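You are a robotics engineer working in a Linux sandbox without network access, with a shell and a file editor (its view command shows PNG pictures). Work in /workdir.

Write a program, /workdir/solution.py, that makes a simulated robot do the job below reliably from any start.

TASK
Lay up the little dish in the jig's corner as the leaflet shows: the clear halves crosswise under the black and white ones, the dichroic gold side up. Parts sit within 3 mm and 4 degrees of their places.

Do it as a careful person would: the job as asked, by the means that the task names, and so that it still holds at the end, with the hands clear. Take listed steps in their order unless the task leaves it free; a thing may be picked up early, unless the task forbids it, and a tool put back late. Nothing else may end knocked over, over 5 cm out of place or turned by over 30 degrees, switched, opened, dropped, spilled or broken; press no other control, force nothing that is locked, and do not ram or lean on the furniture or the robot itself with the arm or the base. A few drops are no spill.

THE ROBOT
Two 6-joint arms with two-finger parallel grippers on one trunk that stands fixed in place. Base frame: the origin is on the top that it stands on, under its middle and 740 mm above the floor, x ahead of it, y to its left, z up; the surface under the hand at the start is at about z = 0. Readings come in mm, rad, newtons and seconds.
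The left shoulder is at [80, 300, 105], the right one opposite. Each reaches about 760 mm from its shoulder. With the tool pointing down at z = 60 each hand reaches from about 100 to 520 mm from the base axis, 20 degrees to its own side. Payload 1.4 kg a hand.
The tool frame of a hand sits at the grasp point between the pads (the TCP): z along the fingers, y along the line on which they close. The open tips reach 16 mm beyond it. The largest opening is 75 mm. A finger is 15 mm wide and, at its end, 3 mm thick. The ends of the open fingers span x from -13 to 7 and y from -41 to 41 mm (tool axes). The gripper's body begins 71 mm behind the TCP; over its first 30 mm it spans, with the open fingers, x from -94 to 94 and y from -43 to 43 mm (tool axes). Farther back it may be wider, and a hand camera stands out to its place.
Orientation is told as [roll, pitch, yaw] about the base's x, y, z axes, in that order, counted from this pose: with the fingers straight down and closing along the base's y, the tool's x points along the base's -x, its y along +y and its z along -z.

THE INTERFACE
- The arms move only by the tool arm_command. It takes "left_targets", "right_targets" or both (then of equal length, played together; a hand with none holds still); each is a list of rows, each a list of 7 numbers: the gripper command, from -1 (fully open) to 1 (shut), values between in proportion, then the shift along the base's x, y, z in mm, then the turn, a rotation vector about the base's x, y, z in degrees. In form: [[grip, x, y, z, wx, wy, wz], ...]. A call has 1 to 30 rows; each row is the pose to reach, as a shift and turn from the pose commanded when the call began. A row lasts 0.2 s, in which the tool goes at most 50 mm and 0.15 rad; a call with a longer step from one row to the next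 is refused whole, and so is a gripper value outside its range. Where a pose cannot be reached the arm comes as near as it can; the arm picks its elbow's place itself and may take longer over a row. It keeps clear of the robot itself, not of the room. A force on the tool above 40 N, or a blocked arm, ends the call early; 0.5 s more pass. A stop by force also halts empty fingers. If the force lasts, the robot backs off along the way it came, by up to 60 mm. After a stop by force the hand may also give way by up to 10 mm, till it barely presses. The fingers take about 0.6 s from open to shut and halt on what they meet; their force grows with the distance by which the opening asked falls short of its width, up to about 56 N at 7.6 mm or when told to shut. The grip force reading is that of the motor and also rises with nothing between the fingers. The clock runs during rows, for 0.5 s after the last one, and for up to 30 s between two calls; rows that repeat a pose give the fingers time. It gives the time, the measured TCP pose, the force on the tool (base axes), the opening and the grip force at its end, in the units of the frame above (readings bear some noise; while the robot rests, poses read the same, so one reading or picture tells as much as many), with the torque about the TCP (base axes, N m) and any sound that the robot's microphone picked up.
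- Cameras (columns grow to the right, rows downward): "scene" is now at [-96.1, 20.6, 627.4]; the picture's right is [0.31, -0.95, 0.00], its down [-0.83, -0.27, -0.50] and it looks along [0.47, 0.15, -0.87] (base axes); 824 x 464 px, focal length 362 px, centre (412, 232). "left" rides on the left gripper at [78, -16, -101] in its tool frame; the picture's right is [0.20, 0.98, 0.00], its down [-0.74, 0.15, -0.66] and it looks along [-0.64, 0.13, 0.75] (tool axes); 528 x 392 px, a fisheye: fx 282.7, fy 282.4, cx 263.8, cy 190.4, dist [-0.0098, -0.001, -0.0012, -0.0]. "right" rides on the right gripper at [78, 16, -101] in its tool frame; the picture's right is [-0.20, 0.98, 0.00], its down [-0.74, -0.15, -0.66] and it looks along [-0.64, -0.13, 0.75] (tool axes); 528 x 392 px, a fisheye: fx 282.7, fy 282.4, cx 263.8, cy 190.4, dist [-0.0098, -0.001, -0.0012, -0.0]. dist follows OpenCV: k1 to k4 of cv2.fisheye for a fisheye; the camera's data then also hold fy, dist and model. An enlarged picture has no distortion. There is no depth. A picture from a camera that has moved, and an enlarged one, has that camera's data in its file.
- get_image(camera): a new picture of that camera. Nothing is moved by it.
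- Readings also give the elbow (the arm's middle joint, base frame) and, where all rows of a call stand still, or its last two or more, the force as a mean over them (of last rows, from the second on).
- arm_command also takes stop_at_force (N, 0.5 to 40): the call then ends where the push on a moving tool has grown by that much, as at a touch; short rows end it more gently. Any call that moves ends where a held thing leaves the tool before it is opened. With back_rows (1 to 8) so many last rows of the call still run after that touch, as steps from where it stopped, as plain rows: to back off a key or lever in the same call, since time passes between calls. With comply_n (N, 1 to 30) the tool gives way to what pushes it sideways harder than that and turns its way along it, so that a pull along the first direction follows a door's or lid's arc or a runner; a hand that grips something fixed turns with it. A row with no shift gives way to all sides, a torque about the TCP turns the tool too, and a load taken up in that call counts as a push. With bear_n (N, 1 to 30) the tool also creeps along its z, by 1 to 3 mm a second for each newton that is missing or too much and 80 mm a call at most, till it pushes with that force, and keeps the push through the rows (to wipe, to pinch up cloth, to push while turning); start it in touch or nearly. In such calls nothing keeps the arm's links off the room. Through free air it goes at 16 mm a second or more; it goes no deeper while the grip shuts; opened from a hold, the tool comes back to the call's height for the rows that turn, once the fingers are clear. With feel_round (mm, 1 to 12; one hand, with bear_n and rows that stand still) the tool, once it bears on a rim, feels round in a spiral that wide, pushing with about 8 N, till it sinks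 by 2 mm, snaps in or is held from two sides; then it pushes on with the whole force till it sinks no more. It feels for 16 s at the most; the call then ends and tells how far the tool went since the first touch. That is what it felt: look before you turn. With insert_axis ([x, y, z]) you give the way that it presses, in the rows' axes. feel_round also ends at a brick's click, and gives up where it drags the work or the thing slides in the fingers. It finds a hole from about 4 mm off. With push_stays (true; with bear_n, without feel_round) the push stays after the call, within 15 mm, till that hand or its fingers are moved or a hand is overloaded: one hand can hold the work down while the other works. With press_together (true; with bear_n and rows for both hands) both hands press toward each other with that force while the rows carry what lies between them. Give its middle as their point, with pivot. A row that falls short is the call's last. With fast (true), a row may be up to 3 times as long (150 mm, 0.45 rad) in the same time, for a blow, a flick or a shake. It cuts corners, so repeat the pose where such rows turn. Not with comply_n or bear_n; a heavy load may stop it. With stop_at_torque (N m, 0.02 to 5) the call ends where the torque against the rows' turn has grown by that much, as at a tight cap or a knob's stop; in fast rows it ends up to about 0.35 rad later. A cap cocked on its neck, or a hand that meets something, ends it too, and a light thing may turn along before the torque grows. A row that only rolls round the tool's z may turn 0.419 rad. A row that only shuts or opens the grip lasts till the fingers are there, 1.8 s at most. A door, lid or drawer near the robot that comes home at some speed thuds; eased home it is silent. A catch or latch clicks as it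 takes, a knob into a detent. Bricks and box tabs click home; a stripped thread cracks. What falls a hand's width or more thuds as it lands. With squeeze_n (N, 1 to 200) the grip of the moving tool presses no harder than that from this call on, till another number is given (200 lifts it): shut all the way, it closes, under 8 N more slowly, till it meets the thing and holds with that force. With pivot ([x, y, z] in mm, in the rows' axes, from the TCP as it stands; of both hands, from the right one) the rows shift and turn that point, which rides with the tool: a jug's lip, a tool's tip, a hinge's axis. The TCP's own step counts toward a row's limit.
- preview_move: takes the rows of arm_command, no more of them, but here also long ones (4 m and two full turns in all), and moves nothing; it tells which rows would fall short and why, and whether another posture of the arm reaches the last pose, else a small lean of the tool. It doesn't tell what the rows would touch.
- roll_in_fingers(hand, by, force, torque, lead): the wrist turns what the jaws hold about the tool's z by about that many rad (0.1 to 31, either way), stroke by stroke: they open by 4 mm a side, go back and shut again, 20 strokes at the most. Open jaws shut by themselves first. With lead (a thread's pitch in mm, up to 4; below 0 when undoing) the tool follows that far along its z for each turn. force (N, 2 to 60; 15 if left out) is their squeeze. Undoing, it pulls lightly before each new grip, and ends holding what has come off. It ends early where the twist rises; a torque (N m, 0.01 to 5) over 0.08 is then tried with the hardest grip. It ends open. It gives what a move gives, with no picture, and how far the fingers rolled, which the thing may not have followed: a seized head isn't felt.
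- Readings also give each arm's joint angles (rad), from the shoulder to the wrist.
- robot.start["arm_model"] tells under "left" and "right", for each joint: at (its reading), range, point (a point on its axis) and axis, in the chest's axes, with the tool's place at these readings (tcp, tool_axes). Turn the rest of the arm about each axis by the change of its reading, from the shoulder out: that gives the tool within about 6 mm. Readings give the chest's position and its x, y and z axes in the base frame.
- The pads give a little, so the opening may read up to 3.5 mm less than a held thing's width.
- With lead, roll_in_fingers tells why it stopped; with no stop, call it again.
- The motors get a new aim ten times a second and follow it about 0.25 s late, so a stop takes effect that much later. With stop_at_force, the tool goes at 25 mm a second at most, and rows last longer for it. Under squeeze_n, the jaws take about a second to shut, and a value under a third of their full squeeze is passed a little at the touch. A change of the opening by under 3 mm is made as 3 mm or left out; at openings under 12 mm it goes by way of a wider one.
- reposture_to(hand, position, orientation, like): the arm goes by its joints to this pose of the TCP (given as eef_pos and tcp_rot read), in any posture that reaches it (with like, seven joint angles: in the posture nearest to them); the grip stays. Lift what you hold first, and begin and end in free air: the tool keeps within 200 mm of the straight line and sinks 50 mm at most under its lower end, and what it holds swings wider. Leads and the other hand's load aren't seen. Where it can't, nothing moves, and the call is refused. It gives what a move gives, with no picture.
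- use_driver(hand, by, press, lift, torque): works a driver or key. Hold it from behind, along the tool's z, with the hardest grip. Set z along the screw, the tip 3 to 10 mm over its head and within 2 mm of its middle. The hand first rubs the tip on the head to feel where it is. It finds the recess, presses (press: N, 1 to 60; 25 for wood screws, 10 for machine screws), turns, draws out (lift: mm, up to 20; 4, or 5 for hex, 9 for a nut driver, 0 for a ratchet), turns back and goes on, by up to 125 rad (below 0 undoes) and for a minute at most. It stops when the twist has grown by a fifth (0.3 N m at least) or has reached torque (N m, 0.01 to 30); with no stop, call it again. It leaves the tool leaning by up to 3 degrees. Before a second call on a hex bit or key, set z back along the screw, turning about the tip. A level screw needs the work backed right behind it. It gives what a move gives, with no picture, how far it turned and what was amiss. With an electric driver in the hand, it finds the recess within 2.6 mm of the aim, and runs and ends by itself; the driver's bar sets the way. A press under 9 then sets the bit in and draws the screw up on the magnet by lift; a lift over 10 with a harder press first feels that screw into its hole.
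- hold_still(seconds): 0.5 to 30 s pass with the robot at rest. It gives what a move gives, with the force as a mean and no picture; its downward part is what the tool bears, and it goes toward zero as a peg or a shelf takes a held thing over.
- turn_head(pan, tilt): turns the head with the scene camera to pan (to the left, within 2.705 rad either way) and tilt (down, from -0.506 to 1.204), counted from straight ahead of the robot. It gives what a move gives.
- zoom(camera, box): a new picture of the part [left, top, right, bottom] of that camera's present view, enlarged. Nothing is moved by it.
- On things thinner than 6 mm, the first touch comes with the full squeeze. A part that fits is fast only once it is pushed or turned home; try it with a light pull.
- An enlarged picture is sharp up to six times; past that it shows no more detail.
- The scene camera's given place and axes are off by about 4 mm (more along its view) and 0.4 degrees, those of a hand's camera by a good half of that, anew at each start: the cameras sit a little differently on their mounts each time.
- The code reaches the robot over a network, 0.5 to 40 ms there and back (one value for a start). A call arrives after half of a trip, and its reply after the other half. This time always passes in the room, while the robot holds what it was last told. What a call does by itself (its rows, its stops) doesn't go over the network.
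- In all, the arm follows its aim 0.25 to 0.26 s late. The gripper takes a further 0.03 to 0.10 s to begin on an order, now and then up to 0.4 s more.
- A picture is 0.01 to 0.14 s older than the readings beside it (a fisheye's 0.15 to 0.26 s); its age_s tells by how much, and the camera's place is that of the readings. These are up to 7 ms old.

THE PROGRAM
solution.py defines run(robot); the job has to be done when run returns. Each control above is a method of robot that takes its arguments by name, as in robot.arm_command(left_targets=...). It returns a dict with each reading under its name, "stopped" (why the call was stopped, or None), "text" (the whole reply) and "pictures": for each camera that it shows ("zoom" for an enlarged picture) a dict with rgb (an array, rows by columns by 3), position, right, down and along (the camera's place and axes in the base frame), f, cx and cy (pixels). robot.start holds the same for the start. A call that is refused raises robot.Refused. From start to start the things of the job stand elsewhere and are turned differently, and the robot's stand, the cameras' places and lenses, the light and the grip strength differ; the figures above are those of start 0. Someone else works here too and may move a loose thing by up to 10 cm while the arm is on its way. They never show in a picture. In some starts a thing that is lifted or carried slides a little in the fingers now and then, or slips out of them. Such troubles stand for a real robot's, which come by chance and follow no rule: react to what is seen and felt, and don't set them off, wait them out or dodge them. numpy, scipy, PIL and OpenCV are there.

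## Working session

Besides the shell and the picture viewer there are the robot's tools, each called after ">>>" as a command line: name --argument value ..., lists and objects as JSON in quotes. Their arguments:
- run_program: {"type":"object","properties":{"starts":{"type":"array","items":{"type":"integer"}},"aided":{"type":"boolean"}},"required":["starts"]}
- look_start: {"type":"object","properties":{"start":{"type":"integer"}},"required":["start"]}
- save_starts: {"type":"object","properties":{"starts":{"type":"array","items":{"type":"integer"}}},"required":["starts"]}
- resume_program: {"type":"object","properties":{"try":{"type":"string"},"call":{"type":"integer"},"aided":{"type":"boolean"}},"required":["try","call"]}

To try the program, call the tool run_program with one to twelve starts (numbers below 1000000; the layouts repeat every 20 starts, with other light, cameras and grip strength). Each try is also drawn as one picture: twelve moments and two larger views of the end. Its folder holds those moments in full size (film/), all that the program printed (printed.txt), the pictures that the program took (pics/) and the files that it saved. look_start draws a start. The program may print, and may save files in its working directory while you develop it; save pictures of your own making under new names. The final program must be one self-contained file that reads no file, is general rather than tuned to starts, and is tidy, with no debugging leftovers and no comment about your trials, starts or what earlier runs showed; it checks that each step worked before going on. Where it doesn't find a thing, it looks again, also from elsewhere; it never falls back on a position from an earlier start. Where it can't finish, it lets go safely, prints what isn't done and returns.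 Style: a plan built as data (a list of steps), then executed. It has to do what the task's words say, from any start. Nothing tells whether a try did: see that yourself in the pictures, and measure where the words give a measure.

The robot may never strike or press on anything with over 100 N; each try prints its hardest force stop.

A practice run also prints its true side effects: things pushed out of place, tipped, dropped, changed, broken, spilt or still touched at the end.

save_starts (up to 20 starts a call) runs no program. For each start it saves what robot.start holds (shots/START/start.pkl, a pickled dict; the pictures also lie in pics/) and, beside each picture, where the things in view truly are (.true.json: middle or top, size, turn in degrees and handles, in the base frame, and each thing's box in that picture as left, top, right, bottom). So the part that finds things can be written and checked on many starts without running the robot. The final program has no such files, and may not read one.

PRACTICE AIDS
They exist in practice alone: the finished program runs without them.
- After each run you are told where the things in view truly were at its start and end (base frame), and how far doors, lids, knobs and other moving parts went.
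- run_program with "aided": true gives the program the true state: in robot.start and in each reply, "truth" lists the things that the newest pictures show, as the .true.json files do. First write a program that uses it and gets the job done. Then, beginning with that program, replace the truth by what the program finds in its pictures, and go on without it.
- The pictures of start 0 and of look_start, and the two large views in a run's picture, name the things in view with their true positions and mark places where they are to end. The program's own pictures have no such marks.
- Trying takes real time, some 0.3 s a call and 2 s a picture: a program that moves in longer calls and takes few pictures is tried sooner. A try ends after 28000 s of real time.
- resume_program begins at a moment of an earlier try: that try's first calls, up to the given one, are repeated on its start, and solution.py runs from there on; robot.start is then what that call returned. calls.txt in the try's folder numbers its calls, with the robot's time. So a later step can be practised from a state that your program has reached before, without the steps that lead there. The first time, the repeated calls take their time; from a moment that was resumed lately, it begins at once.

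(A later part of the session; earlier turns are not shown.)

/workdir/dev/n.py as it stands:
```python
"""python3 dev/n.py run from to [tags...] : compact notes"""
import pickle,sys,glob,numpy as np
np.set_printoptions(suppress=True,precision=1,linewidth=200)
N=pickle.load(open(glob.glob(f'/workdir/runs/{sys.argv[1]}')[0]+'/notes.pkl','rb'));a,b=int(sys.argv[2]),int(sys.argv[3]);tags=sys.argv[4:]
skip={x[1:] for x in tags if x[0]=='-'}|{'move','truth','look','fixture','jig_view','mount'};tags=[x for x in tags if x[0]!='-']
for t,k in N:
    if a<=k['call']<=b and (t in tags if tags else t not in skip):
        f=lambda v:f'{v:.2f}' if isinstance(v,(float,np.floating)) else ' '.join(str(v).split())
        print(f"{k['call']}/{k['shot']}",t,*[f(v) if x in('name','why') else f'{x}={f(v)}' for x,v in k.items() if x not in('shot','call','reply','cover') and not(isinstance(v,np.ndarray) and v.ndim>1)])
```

```bash
cd /workdir && cat src/55_bench*
```

```text
# ---------------------------------------------------------------- what is known of the table

PLAIN, GLIMPSE, FAINT = 0.68, 0.42, 0.2  # shares of a piece's outline that have to show
CHART_GRAIN = 4.0


class Bench:
    """The arms, the fixtures and the pieces, kept up to date by looking."""

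    def __init__(self, robot, pieces):
        self.robot, self.pieces = robot, pieces
        self.arms = [Arm(robot, side) for side in ("left", "right")]
        self.fixtures, self.overview, self.blank, self.head_error = [], None, None, np.zeros(6)
        self.chart = None  # a top view of how far the bare table reaches round each spot
        self.belied = []  # pieces as they were thought to lie when a hand came for them and didn't see them

    @property
    def jig(self):
        return self.fixtures[0]

    def nearest(self, point):
        return sorted(self.fixtures, key=lambda fixture: fixture.distance(point))

    def others(self, piece):
        return [other for other in self.pieces if other is not piece and other.pose is not None]

    @property
    def fixed(self):
        return [block for fixture in self.fixtures for block in fixture.blocks()]

    def blocks(self, piece=None, bearing=False):
        """Everything but the piece itself; with bearing, also without what lies on it."""
        others = [other for other in self.others(piece) if not (bearing and piece.pose is not None and other.lies_on(piece))]
        return self.fixed + [other.block for other in others]

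    def park(self, bearing=PARK_BEARINGS[0]):
        for arm in self.arms:
            arm.park(bearing)

    def look(self, arm):
        """A hand camera's view, with the arm's pose corrected by it."""
        load = arm.load and arm.load.piece
        cover = [other.body(1) for other in self.others(load) if norm(other.pose[:3, 3] - arm.pose[:3, 3]) < 300]
        return arm.look(self.nearest(arm.pose[:3, 3])[:2], cover)

    def head_view(self, centre, half):
        """A close view from the head of half to each side of centre, the arms parked where they hide least of it."""
        area = centre + box_corners((-half, half), (-half, half), (0,))
        wanted = self.overview.covered([area], 0)
        for arm in self.arms:
            hidden = [(self.overview.covered(arm.bodies(arm.parking(b)), 0) & wanted).sum() for b in PARK_BEARINGS]
            note("hidden", side=arm.side, share=100 * np.array(hidden) / max(1, wanted.sum()))  #DEV
            arm.park(PARK_BEARINGS[np.maximum(hidden, 0.15 * wanted.sum()).argmin()])
        view = zoom_on(self.robot, self.overview, area, self.head_error)
        return view.without(view.covered([body for arm in self.arms for body in arm.bodies(arm.pose)], int(10 * view.scale(centre))))

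    def hand_view(self, centre, half):
        """A view from the hand on that side, high enough to show about half to each side of centre."""
        arm = min(self.arms, key=lambda a: norm(a.linkage.base - centre))
        out = centre - arm.linkage.base
        bearing = flat(*arm.linkage.base[:2], np.degrees(np.arctan2(out[1], out[0])))
        self.arms[arm is self.arms[0]].park()
        arm.set_grip(75)
        arm.travel(bearing @ pointing_down(np.clip(norm(out[:2]), 200, 420), 0, half, 0))
        return self.look(arm)

    def jig_view(self):
        """A close view of the jig from the head, its camera's pose corrected by the jig's edges."""
        view = self.head_view(self.jig.centre, 100)
        step, _, count, _ = self.jig.match(view, lambda v: inverse(self.jig.pose) @ moved(view.pose, v), spread([4] * 3, [0.4] * 3),
                                           (8, 4, 3, 3), 1.6, [piece.body(1) for piece in self.others(None)])
        if count < 60:
            raise Trouble("the jig isn't where it was")
        centre, corrected = self.jig.centre, moved(view.pose, step)
        if self.blank is None or norm(view.pixels(centre, corrected) - view.pixels(centre)) > view.scale(centre):
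            view.pose, self.head_error = corrected, self.head_error + step
        note("jig_view", step=step, count=count, pose=view.pose)  #DEV
        return view

    def survey(self):
        """Finds the jig and the rests, or finds them again; moves the arms and the head where some are hidden."""
        (pan, tilt), found, now, home = self.robot.start["head pan, tilt"], [], 0, None
        for swing, bearing in product((0, 0.4, -0.4, -0.8), PARK_BEARINGS):
            self.park(bearing)
            if swing != now:
                self.robot.turn_head(pan=pan + swing, tilt=tilt)
            now, view = swing, View(self.robot.get_image(camera="scene")["pictures"]["scene"])
            view.pose = moved(view.pose, self.head_error)
            found += find_fixtures(self.robot, view, self.head_error, found)
            if home is None and any(fixture.name == "jig" for fixture in found):
                home, self.overview = swing, view
            if len(found) == 3:
                break
        if home is None:
            raise Trouble("the jig can't be seen")
        if home != now:
            self.robot.turn_head(pan=pan + home, tilt=tilt)
        for fixture in sorted(found, key=lambda f: f.name):
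            self._adopt(fixture)
        rgb, seen = self.overview.top_view(self.overview.rgb, TABLE_MIDDLE, TABLE_HALF, CHART_GRAIN)
        bare = cv2.morphologyEx(((blueness(rgb) > 0.07) & seen).astype(np.uint8), cv2.MORPH_CLOSE, np.ones((7, 7)))  # small pieces aside
        self.chart = CHART_GRAIN * cv2.distanceTransform(np.pad(bare, 1), cv2.DIST_L2, 5)[1:-1, 1:-1]

    def _adopt(self, new):
        """Adds a fixture, or moves the known one, with what lies on it, to where it now is."""
        known = [f for f in self.fixtures if f.name == new.name and norm(f.centre - new.centre) < 130]
        if not known:
            self.fixtures.append(new)
            return
        old = min(known, key=lambda f: norm(f.centre - new.centre))
        turned = wrap(yaw_of(new.pose) - yaw_of(old.pose), 180)
        if norm(old.centre - new.centre) > 3 or abs(turned) > 1.5:
            change = flat(*new.pose[:2, 3], yaw_of(old.pose) + turned) @ inverse(old.pose)
            for piece in self.others(None):
                if old.distance(piece.pose[:3, 3]) < 0:
                    piece.pose = change @ piece.pose
            old.pose = change @ old.pose

    def take_stock(self):
        """Finds the fixtures, the pieces where they are laid out, and so the ribs under them."""
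        self.survey()
        self.jig_view()  # it corrects the head camera's pose, so the rests are measured again
        del self.fixtures[1:]
        self.survey()
        self.blank = self.jig_view()
        self.sweep({piece: [piece.kind] for piece in self.pieces}, self._rest_views(self.head_view) + self._rest_views(self.hand_view))
        for piece in self.pieces:
            if piece.pose is None:
                self.locate(piece)
        for rest in self.fixtures[1:]:
            rest.ribs = [(inverse(rest.pose) @ where, size) for piece in self.others(None)
                         if rest.distance(piece.pose[:3, 3]) < 0 for where, size in piece.kind.ribs_under(piece.pose)]

    def in_jig(self, piece):
        return piece.pose is not None and self.jig.distance(piece.pose[:3, 3]) < 0

    def sight(self, piece, view, blank=None):
        return Sight(view, piece.kind, self.fixtures, self.others(piece), blank)

    def confirm(self, piece, sight, doubt=0.08):
        """Whether the piece shows where it is thought to be; its pose is then measured anew."""
        T = sight.fit_resting(self.blocks(piece, True), piece.pose)
        if tilt_of(T) > tilt_of(piece.pose) + 5:  # what bears it may not be quite where it is thought to be
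            T = min(sight.fit(piece.pose, spread(5, 5, 0.1, 0.2, 0.2, 6)), T, key=lambda T: np.dot(sight.votes(T), (-1, 2)))
        pro, contra = sight.votes(T)
        if piece.kind == CLEAR:  # so little of it may show that the fit goes astray
            kept = sight.votes(piece.pose)
            if kept[0] - 2 * kept[1] + 0.05 > pro - 2 * contra or kept[1] < min(0.03, kept[0] - 0.05):
                T, (pro, contra) = piece.pose, kept
        note("confirm", name=piece.kind.name, pro=pro, contra=contra, d=gap(T, piece.pose), pose=T)  #DEV
        shows = pro > 0.05 and contra < (0.2 if piece.kind == CLEAR else doubt) * pro
        piece.pose = T if shows else piece.pose
        return shows

    def candidates(self, piece, sight, near, radius, turns=90):
        """The piece's poses within radius of near, the likeliest first, each with the shares of its outline for and against it."""
        taken = [other.pose for other in self.others(piece) if other.kind.name == piece.kind.name or (piece.kind == CLEAR and other.kind.is_half)]
        for T in sight.find(self.blocks(piece, True), near, radius, turns):
            if not any(piece.kind.shares_sides(T, other) for other in taken):
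                note("search", name=piece.kind.name, over=sight.kind.overturn, radius=radius, pro=sight.votes(T)[0], contra=sight.votes(T)[1], at=T[:3, 3], yaw=yaw_of(T), tilt=tilt_of(T), pose=T)  #DEV
                taken.append(T)
                yield T, *sight.votes(T)

    def search(self, piece, sight, near, radius, turns=90, doubt=0.3):
        """Whether the piece shows within radius of near, with so much doubt at most; its pose is then set."""
        T, pro, contra = next(self.candidates(piece, sight, near, radius, turns), (near, 0.0, 1.0))
        shows = pro > GLIMPSE and contra < (min(0.55, 2 * doubt) if piece.kind == CLEAR else doubt) * pro
        if piece.kind == CLEAR:  # other pieces hide much of it; in the corner the fences do too
            cornered = sight.blank and abs(T[2, 3] - PAPER_TOP) < 1
            shows = shows or pro > max(0.07 if cornered else FAINT, 5 * contra)
        if shows:
            piece.kind, piece.pose = sight.kind, T
        return shows

    def _rest_views(self, viewer):
        ends = [carry(rest.pose, (x, 0, RIB_TOP)) for rest in self.fixtures[1:] for x in (-62, 62)]
        return [(viewer, end, 90) for end in sorted(ends, key=lambda p: -abs(p[1]))]

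    def sweep(self, wanted, views):
        """Looks for pieces (each with the ways it may lie) in one view (viewer, centre, half its width) after the other,
        till all are plain to see. For those that never are, the best glimpse will do."""
        glimpses = {piece: [] for piece in sorted(wanted, key=lambda piece: piece.kind == CLEAR)}
        for viewer, centre, half in views:
            with suppress(Trouble):
                view = glimpses and viewer(centre, half)
                for piece, seen in list(glimpses.items()):
                    for kind in wanted[piece]:
                        sight = Sight(view, kind, self.fixtures, self.others(piece))
                        for T, pro, contra in islice(self.candidates(piece, sight, pose(position=centre), half - 5), 3):
                            belied = sum(kind == wrong.kind and norm(gap(T, wrong.pose)[:2]) < 15 for wrong in self.belied)
                            if pro > FAINT:
                                seen.append((pro - 2 * contra - 0.35 * belied - 0.1 * bool(kind.overturn), view, kind, T))
                    seen[:] = sorted(seen, key=lambda glimpse: -glimpse[0])[:10]
                    if seen and seen[0][0] > PLAIN:
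                        piece.kind, piece.pose = glimpses.pop(piece)[0][2:]
        for piece, seen in glimpses.items():
            if not any(self.search(piece, Sight(view, kind, self.fixtures, self.others(piece)), T, 10, 12) for _, view, kind, T in seen):
                piece.pose = None

    def locate(self, piece):
        """Looks for a piece where it was last, then all over the table, with the head and with a hand."""
        last = (self.jig.centre if piece.pose is None else piece.pose[:3, 3]) * [1, 1, 0] + [0, 0, 14]
        spots = sorted(box_corners((190, 360, 500), range(-595, 596, 170), (14,)), key=lambda p: norm(p - last))
        tiles = [(self.head_view, spot, 130) for spot in spots]
        self.sweep({piece: POSTURES[piece.kind.name]}, [(self.head_view, last, 90), *tiles[:4], (self.hand_view, last, 110),
                                                        *tiles[4:], *self._rest_views(self.hand_view)])

    def inspect(self):
        """Looks at the jig and measures the pieces in it, the upper ones first."""
        view = self.jig_view()
        for piece in sorted(self.others(None), key=lambda p: -p.pose[2, 3]):
            if self.in_jig(piece):
                sight = self.sight(piece, view, self.blank)
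                if piece.kind == CLEAR and any(other.lies_on(piece) for other in self.others(piece)):
                    if sight.votes(piece.pose)[1] < 0.2:  # too little of it shows to measure it
                        continue
                if not (self.confirm(piece, sight) or self.search(piece, sight, piece.pose, 110)):
                    self.locate(piece)

    def bare_round(self, points, piece):
        """How far the bare table reaches round each point; the piece itself doesn't count."""
        cells = (points[..., :2] - TABLE_MIDDLE[:2, 3] + TABLE_HALF) / CHART_GRAIN
        reach = [norm(points[..., :2] - other.pose[:2, 3]) - np.hypot(*other.kind.size[:2]) / 2 for other in self.others(piece)]
        return np.min([sample(self.chart, cells.reshape(len(points), -1, 2)).reshape(points.shape[:-1]), *reach], 0)

    def spots_on_rests(self, piece):
        """Places on the rests' mats with room for a piece."""
        spots = np.vstack([carry(rest.pose, footprint(220, 70, 10)) for rest in self.fixtures[1:]]) + [0, 0, MAT_TOP]
        area = spots[:, None] + footprint(*[np.hypot(*piece.kind.size[:2]) + 12] * 2)
        return spots[np.abs(height_map(self.blocks(), area) - MAT_TOP).max(1) < 0.1]

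    def spots_on_table(self, piece, spacing=12):
        """Places on the bare table near a fixture with room for a piece and the fingers."""
        spots, radius = footprint(400, 1000, spacing) + (300, 0, 0), np.hypot(*piece.kind.size[:2]) / 2
        near = np.min([fixture.distance(spots) for fixture in self.fixtures], 0) < radius + 70
        return spots[near & (self.bare_round(spots, piece) > radius + 20)]
```

```bash
cd /workdir && cat src/60_work*
```

```text
# ---------------------------------------------------------------- handling the pieces

SQUEEZE = 15.0
FINGER_END = FINGER[0][2]  # a finger's thickness at its end
LEANS = (0, 8, -8, 16, -16)  # leaning the hand about its closing line adds reach
WIDE_GAP, NARROW_GAP, RELEASE_GAP = 8.0, 3.5, 3.0  # from each open finger to the piece
PUSH_OPENING, PUSH_GAP, OVERTRAVEL, SHOVE = 14.0, 4.5, 2.5, 20.0
MARGIN = 2.5  # round the fingers, where there is a choice
CLEARANCES = (82, 72, 60)  # from the hand to the upper arm, by rising risk that the robot stops short of itself
SCOOP_LEAN, TOPPLE_LEAN = -35, 45  # the hand leans no further than these over the table
TOPPLE_WAY = [(-30, 0, 0), (-60, 0, 0), (-85, 0, 4), (-100, 0, 25)]  # a row each


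@dataclass(frozen=True)
class Footing:
    """What is under the fingertips. They go to height over it, give or take window; after a miss they try a step
    further, and higher than shallowest over a piece's underside their grip is unsafe."""
    height: float
    window: tuple
    step: float
    shallowest: float


AIR, FIRM = Footing(-1.6, (-1.0, 1.0), 1.5, 0.5), Footing(0.5, (-1.2, 1.2), 0.3, 2.1)
GLASS = Footing(1.3, (-0.5, 0.5), 0.3, 2.1)  # fingers that rub on loose glass drag it along


def hand_over(frame, lean):
    """The fingertips closing along a frame's y, leaning, with their lowest corner in its x-y plane."""
    lean = np.radians(lean)
    return frame @ pose(turn([0, -lean, 0]) @ TOOL_DOWN, (0, 0, 5 * abs(np.sin(lean))))


def lowest(hand, opening):
    """The height of the fingertips' lowest corner."""
    corners = np.vstack([finger(opening, side, FINGER[:1]) for side in (-1, 1)]) + [0, 0, PAD_OVERHANG]
    return carry(hand, corners)[:, 2].min()


@dataclass
class Grasp:
    """A way to carry a piece: the hand's pose in the piece's frame, and that frame at both ends."""
    arm: Arm
    hand: np.ndarray
    width: float
    gap: float
    footing: Footing
    source: np.ndarray
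    target: np.ndarray

    @property
    def is_short(self):
        """Whether the piece only has to be set right where it lies."""
        step = gap(self.target, self.source)
        return norm(step[:2]) < 9 and abs(step[2]) < 1 and norm(step[3:]) < 20


@dataclass
class Load:
    """A piece in the fingers; held is its pose in the frame of the fingertips."""
    piece: Piece
    held: np.ndarray
    width: float


class Worker:
    def __init__(self, bench):
        self.bench = bench
        self.snags = []  # poses of a hand in which it failed to get hold of a piece

    # ---- choosing how

    def floor(self, piece, hand, opening, room):
        """For fingers that close from room further out: how far things reach above them, the footing that those
        give, and whether anything higher is within the margin."""
        reach = opening / 2 + np.linspace(1.5, room + FINGER_END, 6)
        points = carry(hand, [(x, y, z) for x, z in FINGER_EDGE for y in (*-reach, *reach)])
        fixed, blocks = self.bench.fixed, self.bench.blocks(piece)
        firm, floor, near = ((height_map(things, points, grow) - points[:, 2]).max()
                             for things, grow in ((fixed, 0), (blocks, 0), (blocks, MARGIN)))
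        return floor, AIR if floor < -2 else GLASS if floor > firm else FIRM, near > max(floor, -3.5) + 1.5

    def snags_at(self, hand):
        return sum(norm(gap(hand, snag)[:3]) < 5 and norm(gap(hand, snag)[3:]) < 22 for snag in self.snags)

    def ease(self, arm, hand, risk):
        """How well an arm reaches a pose and sees its landmark from there; None where it doesn't reach."""
        if norm((hand[:3, 3] - arm.linkage.base)[:2]) > 540:
            return None
        room, clearance = np.min([arm.linkage.room(raised(hand, height)) for height in (0, 45)], 0)
        if room < 0.02 or clearance < CLEARANCES[risk]:
            return None
        fixture = self.bench.nearest(hand[:3, 3])[0]
        rays = carry(inverse(hand @ arm.mount) @ fixture.pose, fixture.edges[:, :3])
        return (rays[:, 2] > 0.72 * norm(rays)).mean() + 3 * min(room, 0.2)

    def best(self, arm, options, risk=1):
        """Of (hand pose, anything) pairs the one that an arm does most easily, after its ease."""
        rated = [(self.ease(arm, hand, risk), hand, extra) for hand, extra in options]
        return max((r for r in rated if r[0] is not None), key=lambda r: r[0], default=None)

    def plan_carry(self, piece, source, target):
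        """The plainest grasp with room for the fingers at both ends, or None."""
        kind = piece.kind
        turns = [flat(0, 0, angle) for angle in range(0, 360, kind.period)]
        for (shift, angle, width), gap_, lean, risk in sorted(product(kind.grips, (WIDE_GAP, NARROW_GAP), LEANS, range(3)), key=lambda o: (
                abs(o[0][0]) / kind.size[0] * 15 + o[0][1] / 45 + (WIDE_GAP - o[1]) / 2 + abs(o[2]) / 10 + 6 * o[3])):
            grip, starts, ends = flat(shift, 0, angle), [], []
            for T in turns:
                hand = hand_over(source @ T @ grip, lean)
                floor, footing, tight = self.floor(piece, hand, width, gap_)
                if floor < 1 and (footing, gap_) != (GLASS, WIDE_GAP) and tight + self.snags_at(hand) <= risk:
                    deeper = kind.is_round and footing == AIR  # fingers that meet a dome ride up on it
                    starts.append((raised(hand, max(floor, 0) + footing.height - deeper), (source @ T, footing)))
                hand = hand_over(target @ T @ grip, lean)
                floor, _, tight = self.floor(piece, hand, width, RELEASE_GAP)
                if floor < 1.3 and tight <= risk:
                    ends.append((hand, target @ T))
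            rated = [(arm, self.best(arm, starts, risk), self.best(arm, ends, risk)) for arm in self.bench.arms]
            rated = [r for r in rated if r[1] and r[2]]
            if rated:
                arm, (_, hand, (start, footing)), (_, _, end) = max(rated, key=lambda r: r[1][0] + r[2][0])
                if norm(gap(end, start)[:3]) < 9:  # it only has to be set right: by the least turn
                    end = min((T for _, T in ends), key=lambda T: norm(gap(T, start)))
                note("grasp", name=kind.name, side=arm.side, shift=shift, angle=angle, gap=gap_, lean=lean, risk=risk, foot=footing.height, at=start[:3, 3], to=end[:3, 3])  #DEV
                return Grasp(arm, inverse(start) @ hand, width, gap_, footing, start, end)
        return None

    def plan_aside(self, piece, target=None):
        """A grasp that takes a piece to a free place, from where an arm can take it on to target."""
        for free_spots in (self.bench.spots_on_rests, self.bench.spots_on_table):
            spots = free_spots(piece)
            reach = np.array([norm(spots - arm.linkage.base) for arm in self.bench.arms])
            far = norm(spots - piece.pose[:3, 3]) if target is None else reach.max(0)
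            spots = spots[[k for k in np.argsort(far) if 200 < reach[:, k].min() and far[k] < 450]]
            for spot, yaw in product(spots[:30:3], (0, 90)):
                between = flat(*spot[:2], yaw, spot[2])
                grasp = self.plan_carry(piece, piece.pose, between)
                if grasp and (target is None or self.plan_carry(piece, between, target)):
                    return grasp
        return None

    def plan_scoop(self, piece, source, arm):
        """The best grip in which the hand leans far back, over bare table, as best gives it."""
        options = []
        for start in (source @ flat(0, 0, angle) for angle in range(0, 360, piece.kind.period)):
            hand = hand_over(start, SCOOP_LEAN)
            if self.bench.bare_round(carry(start, box_corners((65, 100), (0,), (0,))), piece).min() > 50 and not self.snags_at(hand):
                floor, footing, _ = self.floor(piece, hand, piece.kind.size[1], WIDE_GAP)
                if floor < 1:
                    options.append((raised(hand, max(floor, 0) + footing.height), (start, footing)))
        return self.best(arm, options, 0)

    def plan_stretch(self, piece, arm):
        """A frame on the table behind which it is widely bare, and along which an arm can draw its hand back; or None."""
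        frames = [flat(*spot[:2], yaw) for spot in footprint(340, 1200, 25) + (320, 0, 0) for yaw in range(0, 360, 20)
                  if 200 < norm(spot - arm.linkage.base) < 540]
        room = self.bench.bare_round(np.array([carry(T, box_corners(range(-200, 1, 25), (0,), (0,))) for T in frames]), piece).min(1)
        rated = [(self.bench.jig.distance(T[:3, 3]) / 20 - min(bare, 70), T) for T, bare in zip(frames, room) if bare > 40]
        for _, T in sorted(rated, key=lambda r: r[0]):
            if all(self.ease(arm, hand_over(T @ pose(position=way), TOPPLE_LEAN), 0) for way in ((0, 0, 0), TOPPLE_WAY[-1])):
                return T
        return None

    def plan_overturn(self, piece):
        """A grasp that stands a piece on its end, or else one that takes it to where that can be done; or None."""
        stretches = {arm: self.plan_stretch(piece, arm) for arm in self.bench.arms}
        arms = [arm for arm in stretches if stretches[arm] is not None]
        for arm in arms:
            scoop = self.plan_scoop(piece, piece.pose, arm)
            if scoop:
                _, hand, (start, footing) = scoop
                target = hand_over(stretches[arm], TOPPLE_LEAN) @ inverse(hand) @ start
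                note("grasp", name=piece.kind.name, side=arm.side, topple=stretches[arm][:2, 3], yaw=yaw_of(stretches[arm]), at=start[:3, 3], start=yaw_of(start))  #DEV
                return Grasp(arm, inverse(start) @ hand, piece.kind.size[1], WIDE_GAP, footing, start, target)
        places = [flat(*spot[:2], yaw) for spot in self.bench.spots_on_table(piece, 30) for yaw in range(0, piece.kind.period, 45)]
        rated = [(scoop[0], T) for T in places for arm in arms for scoop in [self.plan_scoop(piece, T, arm)] if scoop]
        rated.sort(key=lambda r: norm(gap(r[1], piece.pose)[:2]) / 400 - r[0])
        return next(filter(None, (self.plan_carry(piece, piece.pose, T) for _, T in rated[:40:4])), None)

    # ---- moving by sight

    def steer(self, arm, goal, within, window, seen=None):
        """Brings the fingertips to goal(), to within so many mm sideways and into a window (low, high) in height.

        seen(view) may change the goal after each look."""
        def there(slack):
            off = gap(arm.pose, raised(goal(), floor)) / slack
            return norm(off[:2]) < within and window[0] < off[2] < window[1] and norm(off[3:]) < 1.2

        arm.strain, floor = min(arm.strain, 0.0), 0.0
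        for slack in 1 + np.arange(8) / 10:
            for _ in range(4):
                arm.go(raised(goal(), floor), tries=1, stride=8)
                if there(slack) or arm.strain > TOUCH:
                    break
            view = self.bench.look(arm)
            if seen:
                seen(view)
            note("steer", k=slack, off=gap(arm.pose, raised(goal(), floor)), strain=arm.strain)  #DEV
            if arm.strain > TOUCH:  # the hand has met something
                floor = arm.pose[2, 3] - goal()[2, 3]
                arm.go(raised(arm.pose, arm.strain - LIGHT_TOUCH), tries=1)
                if floor > 3 + 2 * np.sqrt(arm.doubt[2, 2]):
                    raise Trouble("something is under the fingers")
            if there(slack):
                return
        raise Trouble("the hand doesn't come to its place")

    def approach(self, arm, hand, height):
        self.bench.arms[arm is self.bench.arms[0]].park()
        arm.travel(raised(hand, height))
        return self.bench.look(arm)

    # ---- picking up and laying down

    def pick(self, piece, grasp):
        arm, bench, footing = grasp.arm, self.bench, grasp.footing
        piece.pose = grasp.source
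        radius = 12 if bench.nearest(piece.pose[:3, 3])[0].distance(piece.pose[:3, 3]) < 0 else 35
        opening = min(75, grasp.width + 2 * grasp.gap)
        faint = piece.kind == CLEAR and bench.in_jig(piece)  # among the jig's lines only the head makes it out

        def goal():
            return piece.pose @ grasp.hand

        def measure(view):
            sight = bench.sight(piece, view)
            if not (faint or bench.confirm(piece, sight) or bench.search(piece, sight, piece.pose, radius, 12, 0.55)):
                bench.belied.append(copy(piece))
                raise Trouble(f"the {piece.kind.name} isn't where it was")
            if norm(gap(piece.pose, grasp.source)) > radius:
                raise Trouble(f"the {piece.kind.name} has moved")

        def check(view):
            pro, contra = bench.sight(piece, view).votes(piece.pose)
            if contra > max(pro, 0.3):
                measure(view)

        def refine(view):
            if faint or not bench.confirm(piece, bench.sight(piece, view), 0.25):
                check(view)

        arm.set_grip(75)
        measure(self.approach(arm, goal(), 50))
        arm.set_grip(opening)
        self.snags.append(goal())
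        deeper = 0.0
        for _ in range(3):
            self.steer(arm, lambda: raised(goal(), 14), 2.5, (-3, 3), refine)
            self.steer(arm, lambda: raised(goal(), -deeper), 1.2, footing.window, check)
            if footing == FIRM:
                arm.touch_down()
            arm.set_grip(0, squeeze_n=SQUEEZE)
            arm.set_grip(0)
            off = (inverse(goal()) @ arm.pose)[:3, 3]
            hand = grasp.hand @ pose(position=(off[0], 0, footing.height if footing == FIRM else off[2]))
            note("gripped", name=piece.kind.name, opening=arm.opening, off=off, tips=lowest(hand, grasp.width))  #DEV
            if arm.holds(grasp.width) and (grasp.is_short or lowest(hand, grasp.width) < footing.shallowest):
                arm.load = Load(piece, inverse(hand), grasp.width)
                self.snags.pop()
                return
            deeper += footing.step * (-1 if arm.opening > grasp.width + 1.5 else 1)
            arm.set_grip(max(13, opening))
            arm.go(raised(arm.pose, 14), tries=1, stride=5)
        raise Trouble(f"the fingers missed the {piece.kind.name}")

    def measure_load(self, arm, view):
        """Sees how the piece sits in the fingers: it can slide along them and swing about their closing line."""
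        load = arm.load
        sight, axes = self.bench.sight(load.piece, view), np.kron(np.eye(2), load.held[:3, :3].T)
        swing, twist = (4, 0.5) if load.piece.kind.is_half else (0.01, 0.01) if load.piece.kind.is_round else (1, 1)
        T = sight.fit(arm.pose @ load.held, axes @ spread(4, 0.7, 0.5, 0.3, swing, twist) @ axes.T)
        pro, contra = sight.votes(T)
        note("load", name=load.piece.kind.name, pro=pro, contra=contra, d=gap(inverse(arm.pose) @ T, load.held))  #DEV
        if pro > 0.06 and contra < 0.4 * pro:
            load.held = inverse(arm.pose) @ T

    def lay(self, grasp):
        arm, load = grasp.arm, grasp.arm.load

        def goal():
            """Neither the piece nor the fingertips quite touch: fingers that rub would drag the glass below."""
            hand = grasp.target @ inverse(load.held)
            return raised(hand, max(1.0, 2 + grasp.target[2, 3] - lowest(hand, load.width)))

        if grasp.is_short:
            arm.go(raised(arm.pose, 2.5), tries=1)
        else:
            self.measure_load(arm, self.approach(arm, goal(), 30))
            self.steer(arm, lambda: raised(goal(), 8), 2.5, (-3, 3), lambda view: self.measure_load(arm, view))
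        in_jig = self.bench.jig.distance(grasp.target[:3, 3]) < 0
        self.steer(arm, goal, 0.8 if in_jig and not load.piece.kind.is_half else 1.5, (-0.8, 1.2))
        self.release(arm)

    def release(self, arm):
        load, T = arm.load, arm.pose @ arm.load.held
        load.piece.pose = load.piece.kind.settled(self.bench.blocks(load.piece), *T[:2, 3], yaw_of(T))
        arm.load = None
        arm.set_grip(max(13, load.width + 2 * RELEASE_GAP))
        note("released", name=load.piece.kind.name, at=(inverse(self.bench.jig.pose) @ T)[:3, 3], tips=arm.pose[2, 3])  #DEV
        arm.go(raised(arm.pose, 14), tries=1, stride=5)

    def topple(self, grasp):
        """Stands the held piece on its end, nearly upright, and lets go on the move: it falls on its other face."""
        arm, piece = grasp.arm, grasp.arm.load.piece
        hand = raised(grasp.target, -carry(grasp.target, piece.kind.shape)[:, 2].min()) @ inverse(arm.load.held)
        arm.rise(75)
        self.approach(arm, hand, 75 - hand[2, 3])
        arm.go(raised(hand, 25))
        self.bench.look(arm)
        arm.go(raised(hand, 4), tries=1, stride=6)
        arm.touch_down()
        note("topple", tips=arm.pose[:3, 3], want=hand[:3, 3], tilt=tilt_of(arm.pose), strain=arm.strain)  #DEV
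        if globals().get("PEEK"): arm.picture()  #DEV
        back = flat(0, 0, yaw_of(hand) + 180)
        piece.pose = flat(*(hand[:3, 3] + carry(back, TOPPLE_WAY[1]))[:2])
        arm.open_on_the_way([pose(position=carry(back, way)) @ arm.pose for way in TOPPLE_WAY])
        self.bench.locate(piece)

    def carry_piece(self, piece, grasp):
        self.pick(piece, grasp)
        (self.topple if tilt_of(grasp.target) > 45 else self.lay)(grasp)

    def let_go(self):
        """Sets down what a hand still holds, right where it is, and frees the fingers."""
        for arm in self.bench.arms:
            if arm.load and arm.holds(arm.load.width):
                T, piece = arm.pose @ arm.load.held, arm.load.piece
                resting = piece.kind.settled(self.bench.blocks(piece), *T[:2, 3], yaw_of(T))
                drop = T[2, 3] - carry(resting, slab(piece.kind.size))[:, 2].max()
                if drop > 0 and arm.strain < 2:
                    with suppress(Trouble):
                        arm.go(raised(arm.pose, -drop), tries=1, stride=6)
            if arm.load:
                self.release(arm)

    # ---- pushing

    def plan_push(self, piece, outward):
        """The arm, its pose, the footing and the point for a push on the side of a piece that faces outward, or None."""
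        size, T = piece.kind.size, piece.pose
        depth = min(size[k] / 2 / max(abs(T[:3, k] @ outward), 1e-6) for k in (0, 1))
        side = T[:3, 3] + depth * outward
        side[2] = level_of(T, side)
        frame = flat(*(side + (PUSH_GAP + FINGER_END + PUSH_OPENING / 2) * outward)[:2],
                     np.degrees(np.arctan2(outward[1], outward[0])) + 90, side[2])
        for lean in LEANS:
            options = []
            for T in (flat(0, 0, angle) for angle in (0, 180)):
                floor, footing, _ = self.floor(piece, hand_over(frame @ T, lean), PUSH_OPENING - 3, PUSH_GAP - 1.5)
                height, roll = (1.6, -2.0) if footing == GLASS else (1.0, 0.0)  # the idle finger stays off the glass
                if floor < 1:
                    options.append((hand_over(frame @ nudge([0, 0, max(floor, -3) + height, roll, 0, 0]) @ T, lean), footing))
            rated = [(self.best(arm, options), arm) for arm in self.bench.arms]
            rated = [(best[0] + 0.5 * (not arm.parked), arm, *best[1:]) for best, arm in rated if best]
            if rated:
                return (*max(rated, key=lambda r: r[0])[1:], side)
        return None

    def push(self, piece, outward, way):
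        """Slides a piece against outward by up to way. The hand stands still and one opening finger does the
        pushing, which is far steadier than the arm. Returns whether there was room for the fingers."""
        plan = self.plan_push(piece, outward)
        if plan is None:
            return False
        arm, hand, footing, side = plan
        self.approach(arm, hand, 30)
        arm.set_grip(PUSH_OPENING)
        self.steer(arm, lambda: raised(hand, 9), 2.0, (-3, 3))
        self.steer(arm, lambda: hand, 1.5, footing.window if footing == GLASS else (-1.0, 0.8))
        before = arm.pose[:3, 3]
        ahead = (before - side) @ outward - FINGER_END
        opening = min(75, 2 * (ahead + way + OVERTRAVEL))
        arm.set_grip(opening)
        yielded = max(0, (arm.pose[:3, 3] - before) @ outward)
        note("pushed", name=piece.kind.name, side=arm.side, way=way, tips=lowest(arm.pose, arm.opening), want=opening, got=arm.opening, yielded=yielded)  #DEV
        arm.set_grip(max(PUSH_OPENING, arm.opening - 2 * (yielded + 2)))
        arm.go(raised(arm.pose, 14), tries=1, stride=5)
        piece.pose = pose(position=-min(way, opening / 2 - ahead) * outward) @ piece.pose
        return True

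    def can_take(self, piece, T):
        """Whether there is ample room for the fingers round a piece at T."""
        for (shift, angle, width), side in product(piece.kind.grips, (0, 180)):
            hand = hand_over(T @ flat(shift, 0, angle + side), 0)
            floor, _, tight = self.floor(piece, hand, width, NARROW_GAP)
            if floor < 1 and not (tight or self.snags_at(hand)) and any(self.ease(arm, hand, 1) for arm in self.bench.arms):
                return True
        return False

    def shove(self, piece):
        """Slides a piece that the fingers can't get round toward the nearest place where they can, or else the way that is
        free for longest. Returns whether it could."""
        blocks, options = self.bench.blocks(piece), []
        for outward in (flat(0, 0, yaw_of(piece.pose) + angle)[:3, 0] for angle in range(0, 360, 90)):
            T, way, arrived = piece.pose, 0, False
            while way < 150 and not arrived:
                level, T = T[2, 3], piece.kind.settled(blocks, *(T[:3, 3] - 7 * outward)[:2], yaw_of(piece.pose))
                if T[2, 3] > level + 1:
                    break
                way, arrived = way + 7, self.can_take(piece, T)
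            options.append((way if arrived else 1000 - way, way, outward))
        note("shove", options=[o[0] for o in options])  #DEV
        return any(self.push(piece, outward, min(way, SHOVE)) for _, way, outward in sorted(options, key=lambda o: o[0]) if way)
```

```bash
cd /workdir && cat src/70_job*
```

```text
# ---------------------------------------------------------------- the job

@dataclass(eq=False)
class Step:
    """A piece and its place in the jig's frame: x, y, yaw and the height of its underside."""
    kind: Kind
    place: tuple
    piece: Piece = None
    tries: int = 0
    corrections: int = 0  # the tries that began with the piece about in its place


def make_plan():
    """The leaflet's steps, in its order."""
    base, top, trim = PAPER_TOP, PAPER_TOP + 3, PAPER_TOP + 6
    return [Step(CLEAR, (50, -25, 0, base)), Step(CLEAR, (50, -75, 0, base)),
            Step(BLACK, (25, -50, 90, top)), Step(WHITE, (75, -50, 90, top)),
            Step(BROAD, (25, -14, 0, trim)), Step(SLIM, (25, -88, 0, trim)),
            Step(OBLONG, (25, -41, 0, trim)), Step(SQUARE, (25, -68, 0, trim)),
            Step(PEBBLE, (75, -25, 0, trim)), Step(PEBBLE, (75, -75, 0, trim))]


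OUTWARD = np.array([[1.0, 0, 0], [0, -1.0, 0]])  # away from each of the two fences, in the jig's frame
PLAY = flat(0.4, -0.4)  # the places begin this far from the fences
SIDE_ROOM, END_ROOM = 9.0, 6.0  # a half is laid down this far from its place, for the fingers, then pushed home
MOST_TRIES, MOST_SETBACKS, MOST_ACTIONS = 20, 7, 90  # for a step, in a row, in all


class Job:
    """Carries out a plan: after every action it looks at the jig and takes up the first step that isn't done."""

    def __init__(self, robot, plan):
        self.plan = plan
        for step in plan:
            step.piece = Piece(step.kind)
        self.bench = Bench(robot, [step.piece for step in plan])
        self.worker = Worker(self.bench)
        self.handled = None  # the piece that an action under way concerns

    def error(self, step):
        """The piece's offsets from its place: away from each fence, in height, and in yaw."""
        T = inverse(self.bench.jig.pose @ PLAY) @ step.piece.pose
        shift = T[:3, 3] - flat(*step.place)[:3, 3]
        offsets = OUTWARD @ shift
        if step.kind.is_half:  # the fences let it come no nearer
            offsets = np.where(offsets > -3.5, np.maximum(offsets, 0), offsets)
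        return offsets, shift[2], 0 if step.kind.is_round else wrap(yaw_of(T) - step.place[2], step.kind.period)

    def is_level(self, step):
        piece = step.piece
        return piece.pose is not None and piece.kind == step.kind and abs(self.error(step)[1]) < 1.5 and tilt_of(piece.pose) < 2.5

    def is_done(self, step):
        if not self.is_level(step):
            return False
        offsets, _, yaw = self.error(step)
        near, straight = (2.8, 3.5) if step.corrections > 2 else (2.0, 2.5) if step.kind.is_half else (2.5, 3.0)
        return norm(offsets) < near and abs(yaw) < straight

    def can_slide_home(self, step):
        if not (step.kind.is_half and self.is_level(step)):
            return False
        offsets, _, yaw = self.error(step)
        return offsets.min() >= 0 and offsets.max() < 65 and abs(yaw) < 15

    def share_out(self):
        """Of two like pieces, the earlier step gets the one that is nearer to being in place."""
        for first, second in combinations(self.plan, 2):
            if first.kind == second.kind and not self.is_done(first):
                costs = []
                for _ in range(2):
                    known = first.piece.pose is not None
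                    costs.append((not known, not self.can_slide_home(first), known and norm(self.error(first)[0])))
                    first.piece, second.piece = second.piece, first.piece
                if costs[1] < costs[0] and not (self.is_done(second) and not second.kind.is_half):
                    first.piece, second.piece = second.piece, first.piece

    def slide_home(self, step):
        """Pushes a half into the corner: sideways, by way of its neighbour if that is laid, then lengthwise.

        Returns whether there was room for the push that it needed most."""
        sideways, worst = int(step.place[2] == 0), self.error(step)[0].argmax()
        outer = [s for s in self.plan if s.place[3] == step.place[3] and self.can_slide_home(s)][-1]
        for pushed, axis in ((outer, sideways), (step, 1 - sideways)):
            offsets, _, yaw = self.error(pushed)
            if self.worker.push(pushed.piece, self.bench.jig.pose[:3, :3] @ OUTWARD[axis], offsets[axis]):
                if self.error(pushed)[0][axis] < 1:
                    pushed.piece.pose = pushed.piece.pose @ flat(0, 0, -yaw)
                if pushed is not step:
                    step.piece.pose = pose(position=-self.error(step)[0][axis] * self.bench.jig.pose[:3, :3] @ OUTWARD[axis]) @ step.piece.pose
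            elif axis == worst:
                return False
        return True

    def landing(self, step):
        """Where a piece is laid down."""
        room = ((END_ROOM, SIDE_ROOM) if step.place[2] == 0 else (SIDE_ROOM, END_ROOM)) if step.kind.is_half else (0, 0)
        return self.bench.jig.pose @ PLAY @ pose(position=np.array(room) @ OUTWARD) @ flat(*step.place)

    def obstacle(self, step):
        """A piece that has to go before this step's piece can be carried to its place, or None."""
        later = [s.piece for s in self.plan[self.plan.index(step) + 1:] if s.piece.pose is not None]
        grown = np.add(step.kind.size[:2], (4, 14) if step.kind.is_half else 2)
        spots = carry(self.landing(step), footprint(*grown, 3))
        found = next((piece for piece in later if height_map([piece.block], spots).max() > step.place[3] + 1), step.piece)
        for _ in self.plan:
            found = next((piece for piece in self.bench.others(found) if piece.lies_on(found)), found)
        return None if found is step.piece else found

    def advance(self, step):
        """Does the next thing that brings a step's piece nearer to its place."""
        worker, piece = self.worker, step.piece
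        if piece.pose is None:
            self.bench.locate(piece)
            if piece.pose is None:
                step.tries += MOST_TRIES // 3
                raise Trouble(f"the {step.kind.name} can't be found")
        elif not (self.can_slide_home(step) and self.slide_home(step)):
            obstacle, target = self.obstacle(step), self.landing(step)
            self.handled = piece = obstacle or piece
            if obstacle:
                grasp = worker.plan_aside(piece)
            elif piece.kind.overturn:
                grasp = worker.plan_overturn(piece)
            else:
                grasp = worker.plan_carry(piece, piece.pose, target) or worker.plan_aside(piece, target)
            if grasp:
                worker.carry_piece(piece, grasp)
            elif not worker.shove(piece):
                raise Trouble(f"there is no way to take the {piece.kind.name}")
            self.handled = None

    def recover(self):
        """Frees the hands and looks for the fixtures and the piece last handled; what is in the jig is left to inspect."""
        self.worker.let_go()
        self.bench.survey()
        if self.handled and not self.bench.in_jig(self.handled):
            self.bench.locate(self.handled)
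        self.handled = None

    def undone(self):
        return [step for step in self.plan if not (self.bench.fixtures and self.is_done(step))]

    def execute(self):
        self.bench.take_stock()
        note("stock", pieces=[(p.kind.name, p.pose) for p in self.bench.pieces], fixtures=[f.pose for f in self.bench.fixtures])  #DEV
        setbacks = 0
        for _ in range(MOST_ACTIONS):
            try:
                if setbacks:
                    self.recover()
                self.bench.inspect()
                self.share_out()
                step = next(iter(self.undone()), None)
                note("state", errors=[(s.kind.name[:3], *np.round(self.error(s)[0], 1).tolist(), round(float(self.error(s)[2]), 1)) for s in self.plan if s.piece.pose is not None and norm(self.error(s)[0]) < 40])  #DEV
                if step is None or step.tries >= MOST_TRIES:
                    return
                step.tries += 1
                step.corrections += self.is_level(step) and norm(self.error(step)[0]) < 15
                self.advance(step)
                setbacks = 0
            except Trouble as trouble:
                note("TROUBLE", why=str(trouble))  #DEV
                setbacks += 1
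                if setbacks == MOST_SETBACKS:
                    raise
                print(f"Starting over with this step: {trouble}.")

    def finish(self):
        for action in (self.worker.let_go, *(arm.park for arm in self.bench.arms)):
            with suppress(Trouble):
                action()


def run(robot):
    job = Job(robot, make_plan())
    try:
        job.execute()
    except Trouble as trouble:
        print(f"Stopping: {trouble}.")
    job.finish()
    undone = job.undone()
    print("Not in place: " + ", ".join(step.kind.name for step in undone) + "." if undone else "The dish is laid up.")
```

```bash
cd /workdir && python3 dev/n.py 026_start210 100 200 | cut -c1-210 | head -90; ls runs/026_start210 runs/026_start210/film
```

```text
100/44 steer k=1.10 off=[-0.4 0.1 -2.3 0.1 0.4 0.3] strain=-0.25
103/45 steer k=1.00 off=[ 0.3 -1.6 -0.8 -0.3 0. -0.1] strain=0.37
105/46 steer k=1.10 off=[-1.1 -0. -0.9 0. 0.2 -0.1] strain=-0.28
106/46 pushed clear half side=left way=7.08 tips=11.81 want=42.19 got=42.10 yielded=2.12
108/46 hidden side=left share=[ 0. 24.7 0. ]
110/46 hidden side=right share=[0. 0. 0.]
111/47 confirm clear half pro=0.45 contra=0.00 d=[0. 0. 0. 0. 0. 0.]
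111/47 state errors=[('cle', 0.0, 0.0, 0.0)]
111/47 grasp clear half side=left shift=0 angle=0 gap=8.00 lean=0 risk=0 foot=-1.60 at=[371. 530.1 19. ] to=[296.9 186.8 12. ]
114/48 confirm clear half pro=0.44 contra=0.15 d=[-0.6 -0.2 0. -0. 0. -0.4]
114/48 search clear half over=0 radius=12 pro=0.45 contra=0.09 at=[357.3 529.7 19. ] yaw=-1.35 tilt=0.01
114/48 TROUBLE the clear half has moved
120/52 hidden side=left share=[92.2 98.7 33.4]
121/52 hidden side=right share=[0. 0. 0.]
122/53 hidden side=left share=[ 98.9 100. 59.3]
122/53 hidden side=right share=[0. 0. 0.]
123/54 hidden side=left share=[42.9 88.5 13.6]
123/54 hidden side=right share=[0. 0. 0.]
124/55 search clear half over=0 radius=125 pro=0.25 contra=0.20 at=[447.2 360.2 -0. ] yaw=-88.46 tilt=0.01
124/55 search clear half over=0 radius=125 pro=0.21 contra=0.34 at=[462.3 363.5 0. ] yaw=-93.05 tilt=0.00
124/55 hidden side=left share=[ 95.4 100. 12.8]
124/55 hidden side=right share=[0. 0. 0.]
125/56 hidden side=left share=[ 35.6 100. 0. ]
125/56 hidden side=right share=[0. 0. 0.]
126/57 search clear half over=0 radius=125 pro=0.33 contra=0.29 at=[448.5 330.2 -0. ] yaw=-87.10 tilt=0.00
126/57 search clear half over=0 radius=125 pro=0.00 contra=1.00 at=[498.7 369.3 0. ] yaw=-87.02 tilt=0.00
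130/58 search clear half over=0 radius=105 pro=0.73 contra=0.01 at=[370.1 529.3 19. ] yaw=-3.12 tilt=0.05
130/58 search clear half over=0 radius=105 pro=0.33 contra=0.45 at=[346.4 550.8 17.4] yaw=84.84 tilt=11.19
130/58 search clear half over=0 radius=105 pro=0.23 contra=0.50 at=[375.8 508.5 12. ] yaw=86.84 tilt=0.01
130/58 hidden side=left share=[ 0. 29.7 0. ]
131/58 hidden side=right share=[0. 0. 0.]
132/59 confirm clear half pro=0.45 contra=0.00 d=[0. 0. 0. 0. 0. 0.]
132/59 state errors=[('cle', 0.0, 0.0, 0.0)]
132/59 grasp clear half side=left shift=0 angle=0 gap=8.00 lean=0 risk=0 foot=-1.60 at=[370.1 529.3 19. ] to=[296.9 186.8 12. ]
136/60 confirm clear half pro=0.74 contra=0.00 d=[0. 0. 0. 0. 0. 0.]
139/61 confirm clear half pro=0.71 contra=0.01 d=[0. 0. 0. 0. 0. 0.]
139/61 steer k=1.00 off=[ 1.6 -0.3 -0.3 -0.1 -0.6 -0.1] strain=1.31
141/62 steer k=1.00 off=[ 1.8 0.5 -1.1 -0.2 -0.3 0. ] strain=0.21
146/63 steer k=1.10 off=[ 0.1 0.9 -0.3 0.1 0. -0. ] strain=-2.60
148/63 gripped clear half opening=49.10 off=[0. 1. 0.2] tips=-1.80
152/64 load clear half pro=0.45 contra=0.12 d=[ 0.5 0.3 0.1 -0. 1.4 0.2]
155/65 load clear half pro=0.41 contra=0.03 d=[0.1 0.8 0. 0. 0.4 0.2]
155/65 steer k=1.00 off=[ 5.8 0.8 -4. 0.4 -0. -0. ] strain=0.52
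157/66 load clear half pro=0.34 contra=0.07 d=[ 0.1 -0.5 0. 0. 0.3 -0.2]
157/66 steer k=1.10 off=[ 1. -0.5 0.4 0.3 -0.2 -0. ] strain=0.48
160/67 steer k=1.00 off=[-0.9 0.6 0.1 0. 0.1 0. ] strain=2.77
161/67 released clear half at=[ 55.8 -85.3 15.9] tips=13.79
162/67 hidden side=left share=[ 0. 26.5 0. ]
164/67 hidden side=right share=[0. 0. 0.]
165/68 confirm clear half pro=0.45 contra=0.55 d=[ 2. 0. 0. -0. 0. 0.3]
165/68 search clear half over=0 radius=110 pro=0.77 contra=0.00 at=[298.2 148.3 12. ] yaw=-89.64 tilt=0.01
165/68 confirm clear half pro=0.45 contra=0.00 d=[0. 0. 0. 0. 0. 0.]
165/68 state errors=[('cle', 0.0, 0.0, 0.0)]
172/70 steer k=1.00 off=[ 2.1 1.6 -0.8 0.1 0.3 -0.1] strain=-0.64
174/71 steer k=1.10 off=[ 1.6 -0.2 -0.3 -0.1 0.4 -0.1] strain=-1.30
177/72 TROUBLE the left hand can't make out where it is
183/76 hidden side=left share=[ 0. 24. 0.]
183/76 hidden side=right share=[0. 0. 0.]
184/77 confirm clear half pro=0.77 contra=0.00 d=[0. 0. 0. 0. 0. 0.]
184/77 confirm clear half pro=0.45 contra=0.00 d=[0. 0. 0. 0. 0. 0.]
184/77 state errors=[('cle', 0.0, 0.0, 0.0)]
191/79 TROUBLE the left hand can't make out where it is
197/83 hidden side=left share=[ 0. 24. 0.]
197/83 hidden side=right share=[0. 0. 0.]
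198/84 confirm clear half pro=0.77 contra=0.00 d=[0. 0. 0. 0. 0. 0.]
198/84 confirm clear half pro=0.45 contra=0.00 d=[0. 0. 0. 0. 0. 0.]
198/84 state errors=[('cle', 0.0, 0.0, 0.0)]
runs/026_start210:
calls.txt
film
film.png
notes.pkl
notes.txt
pics
printed.txt
solution.py

runs/026_start210/film:
00_0s.png
01_14s.png
02_30s.png
03_63s.png
04_93s.png
05_124s.png
06_151s.png
07_189s.png
08_232s.png
09_279s.png
10_309s.png
11_366s.png
```

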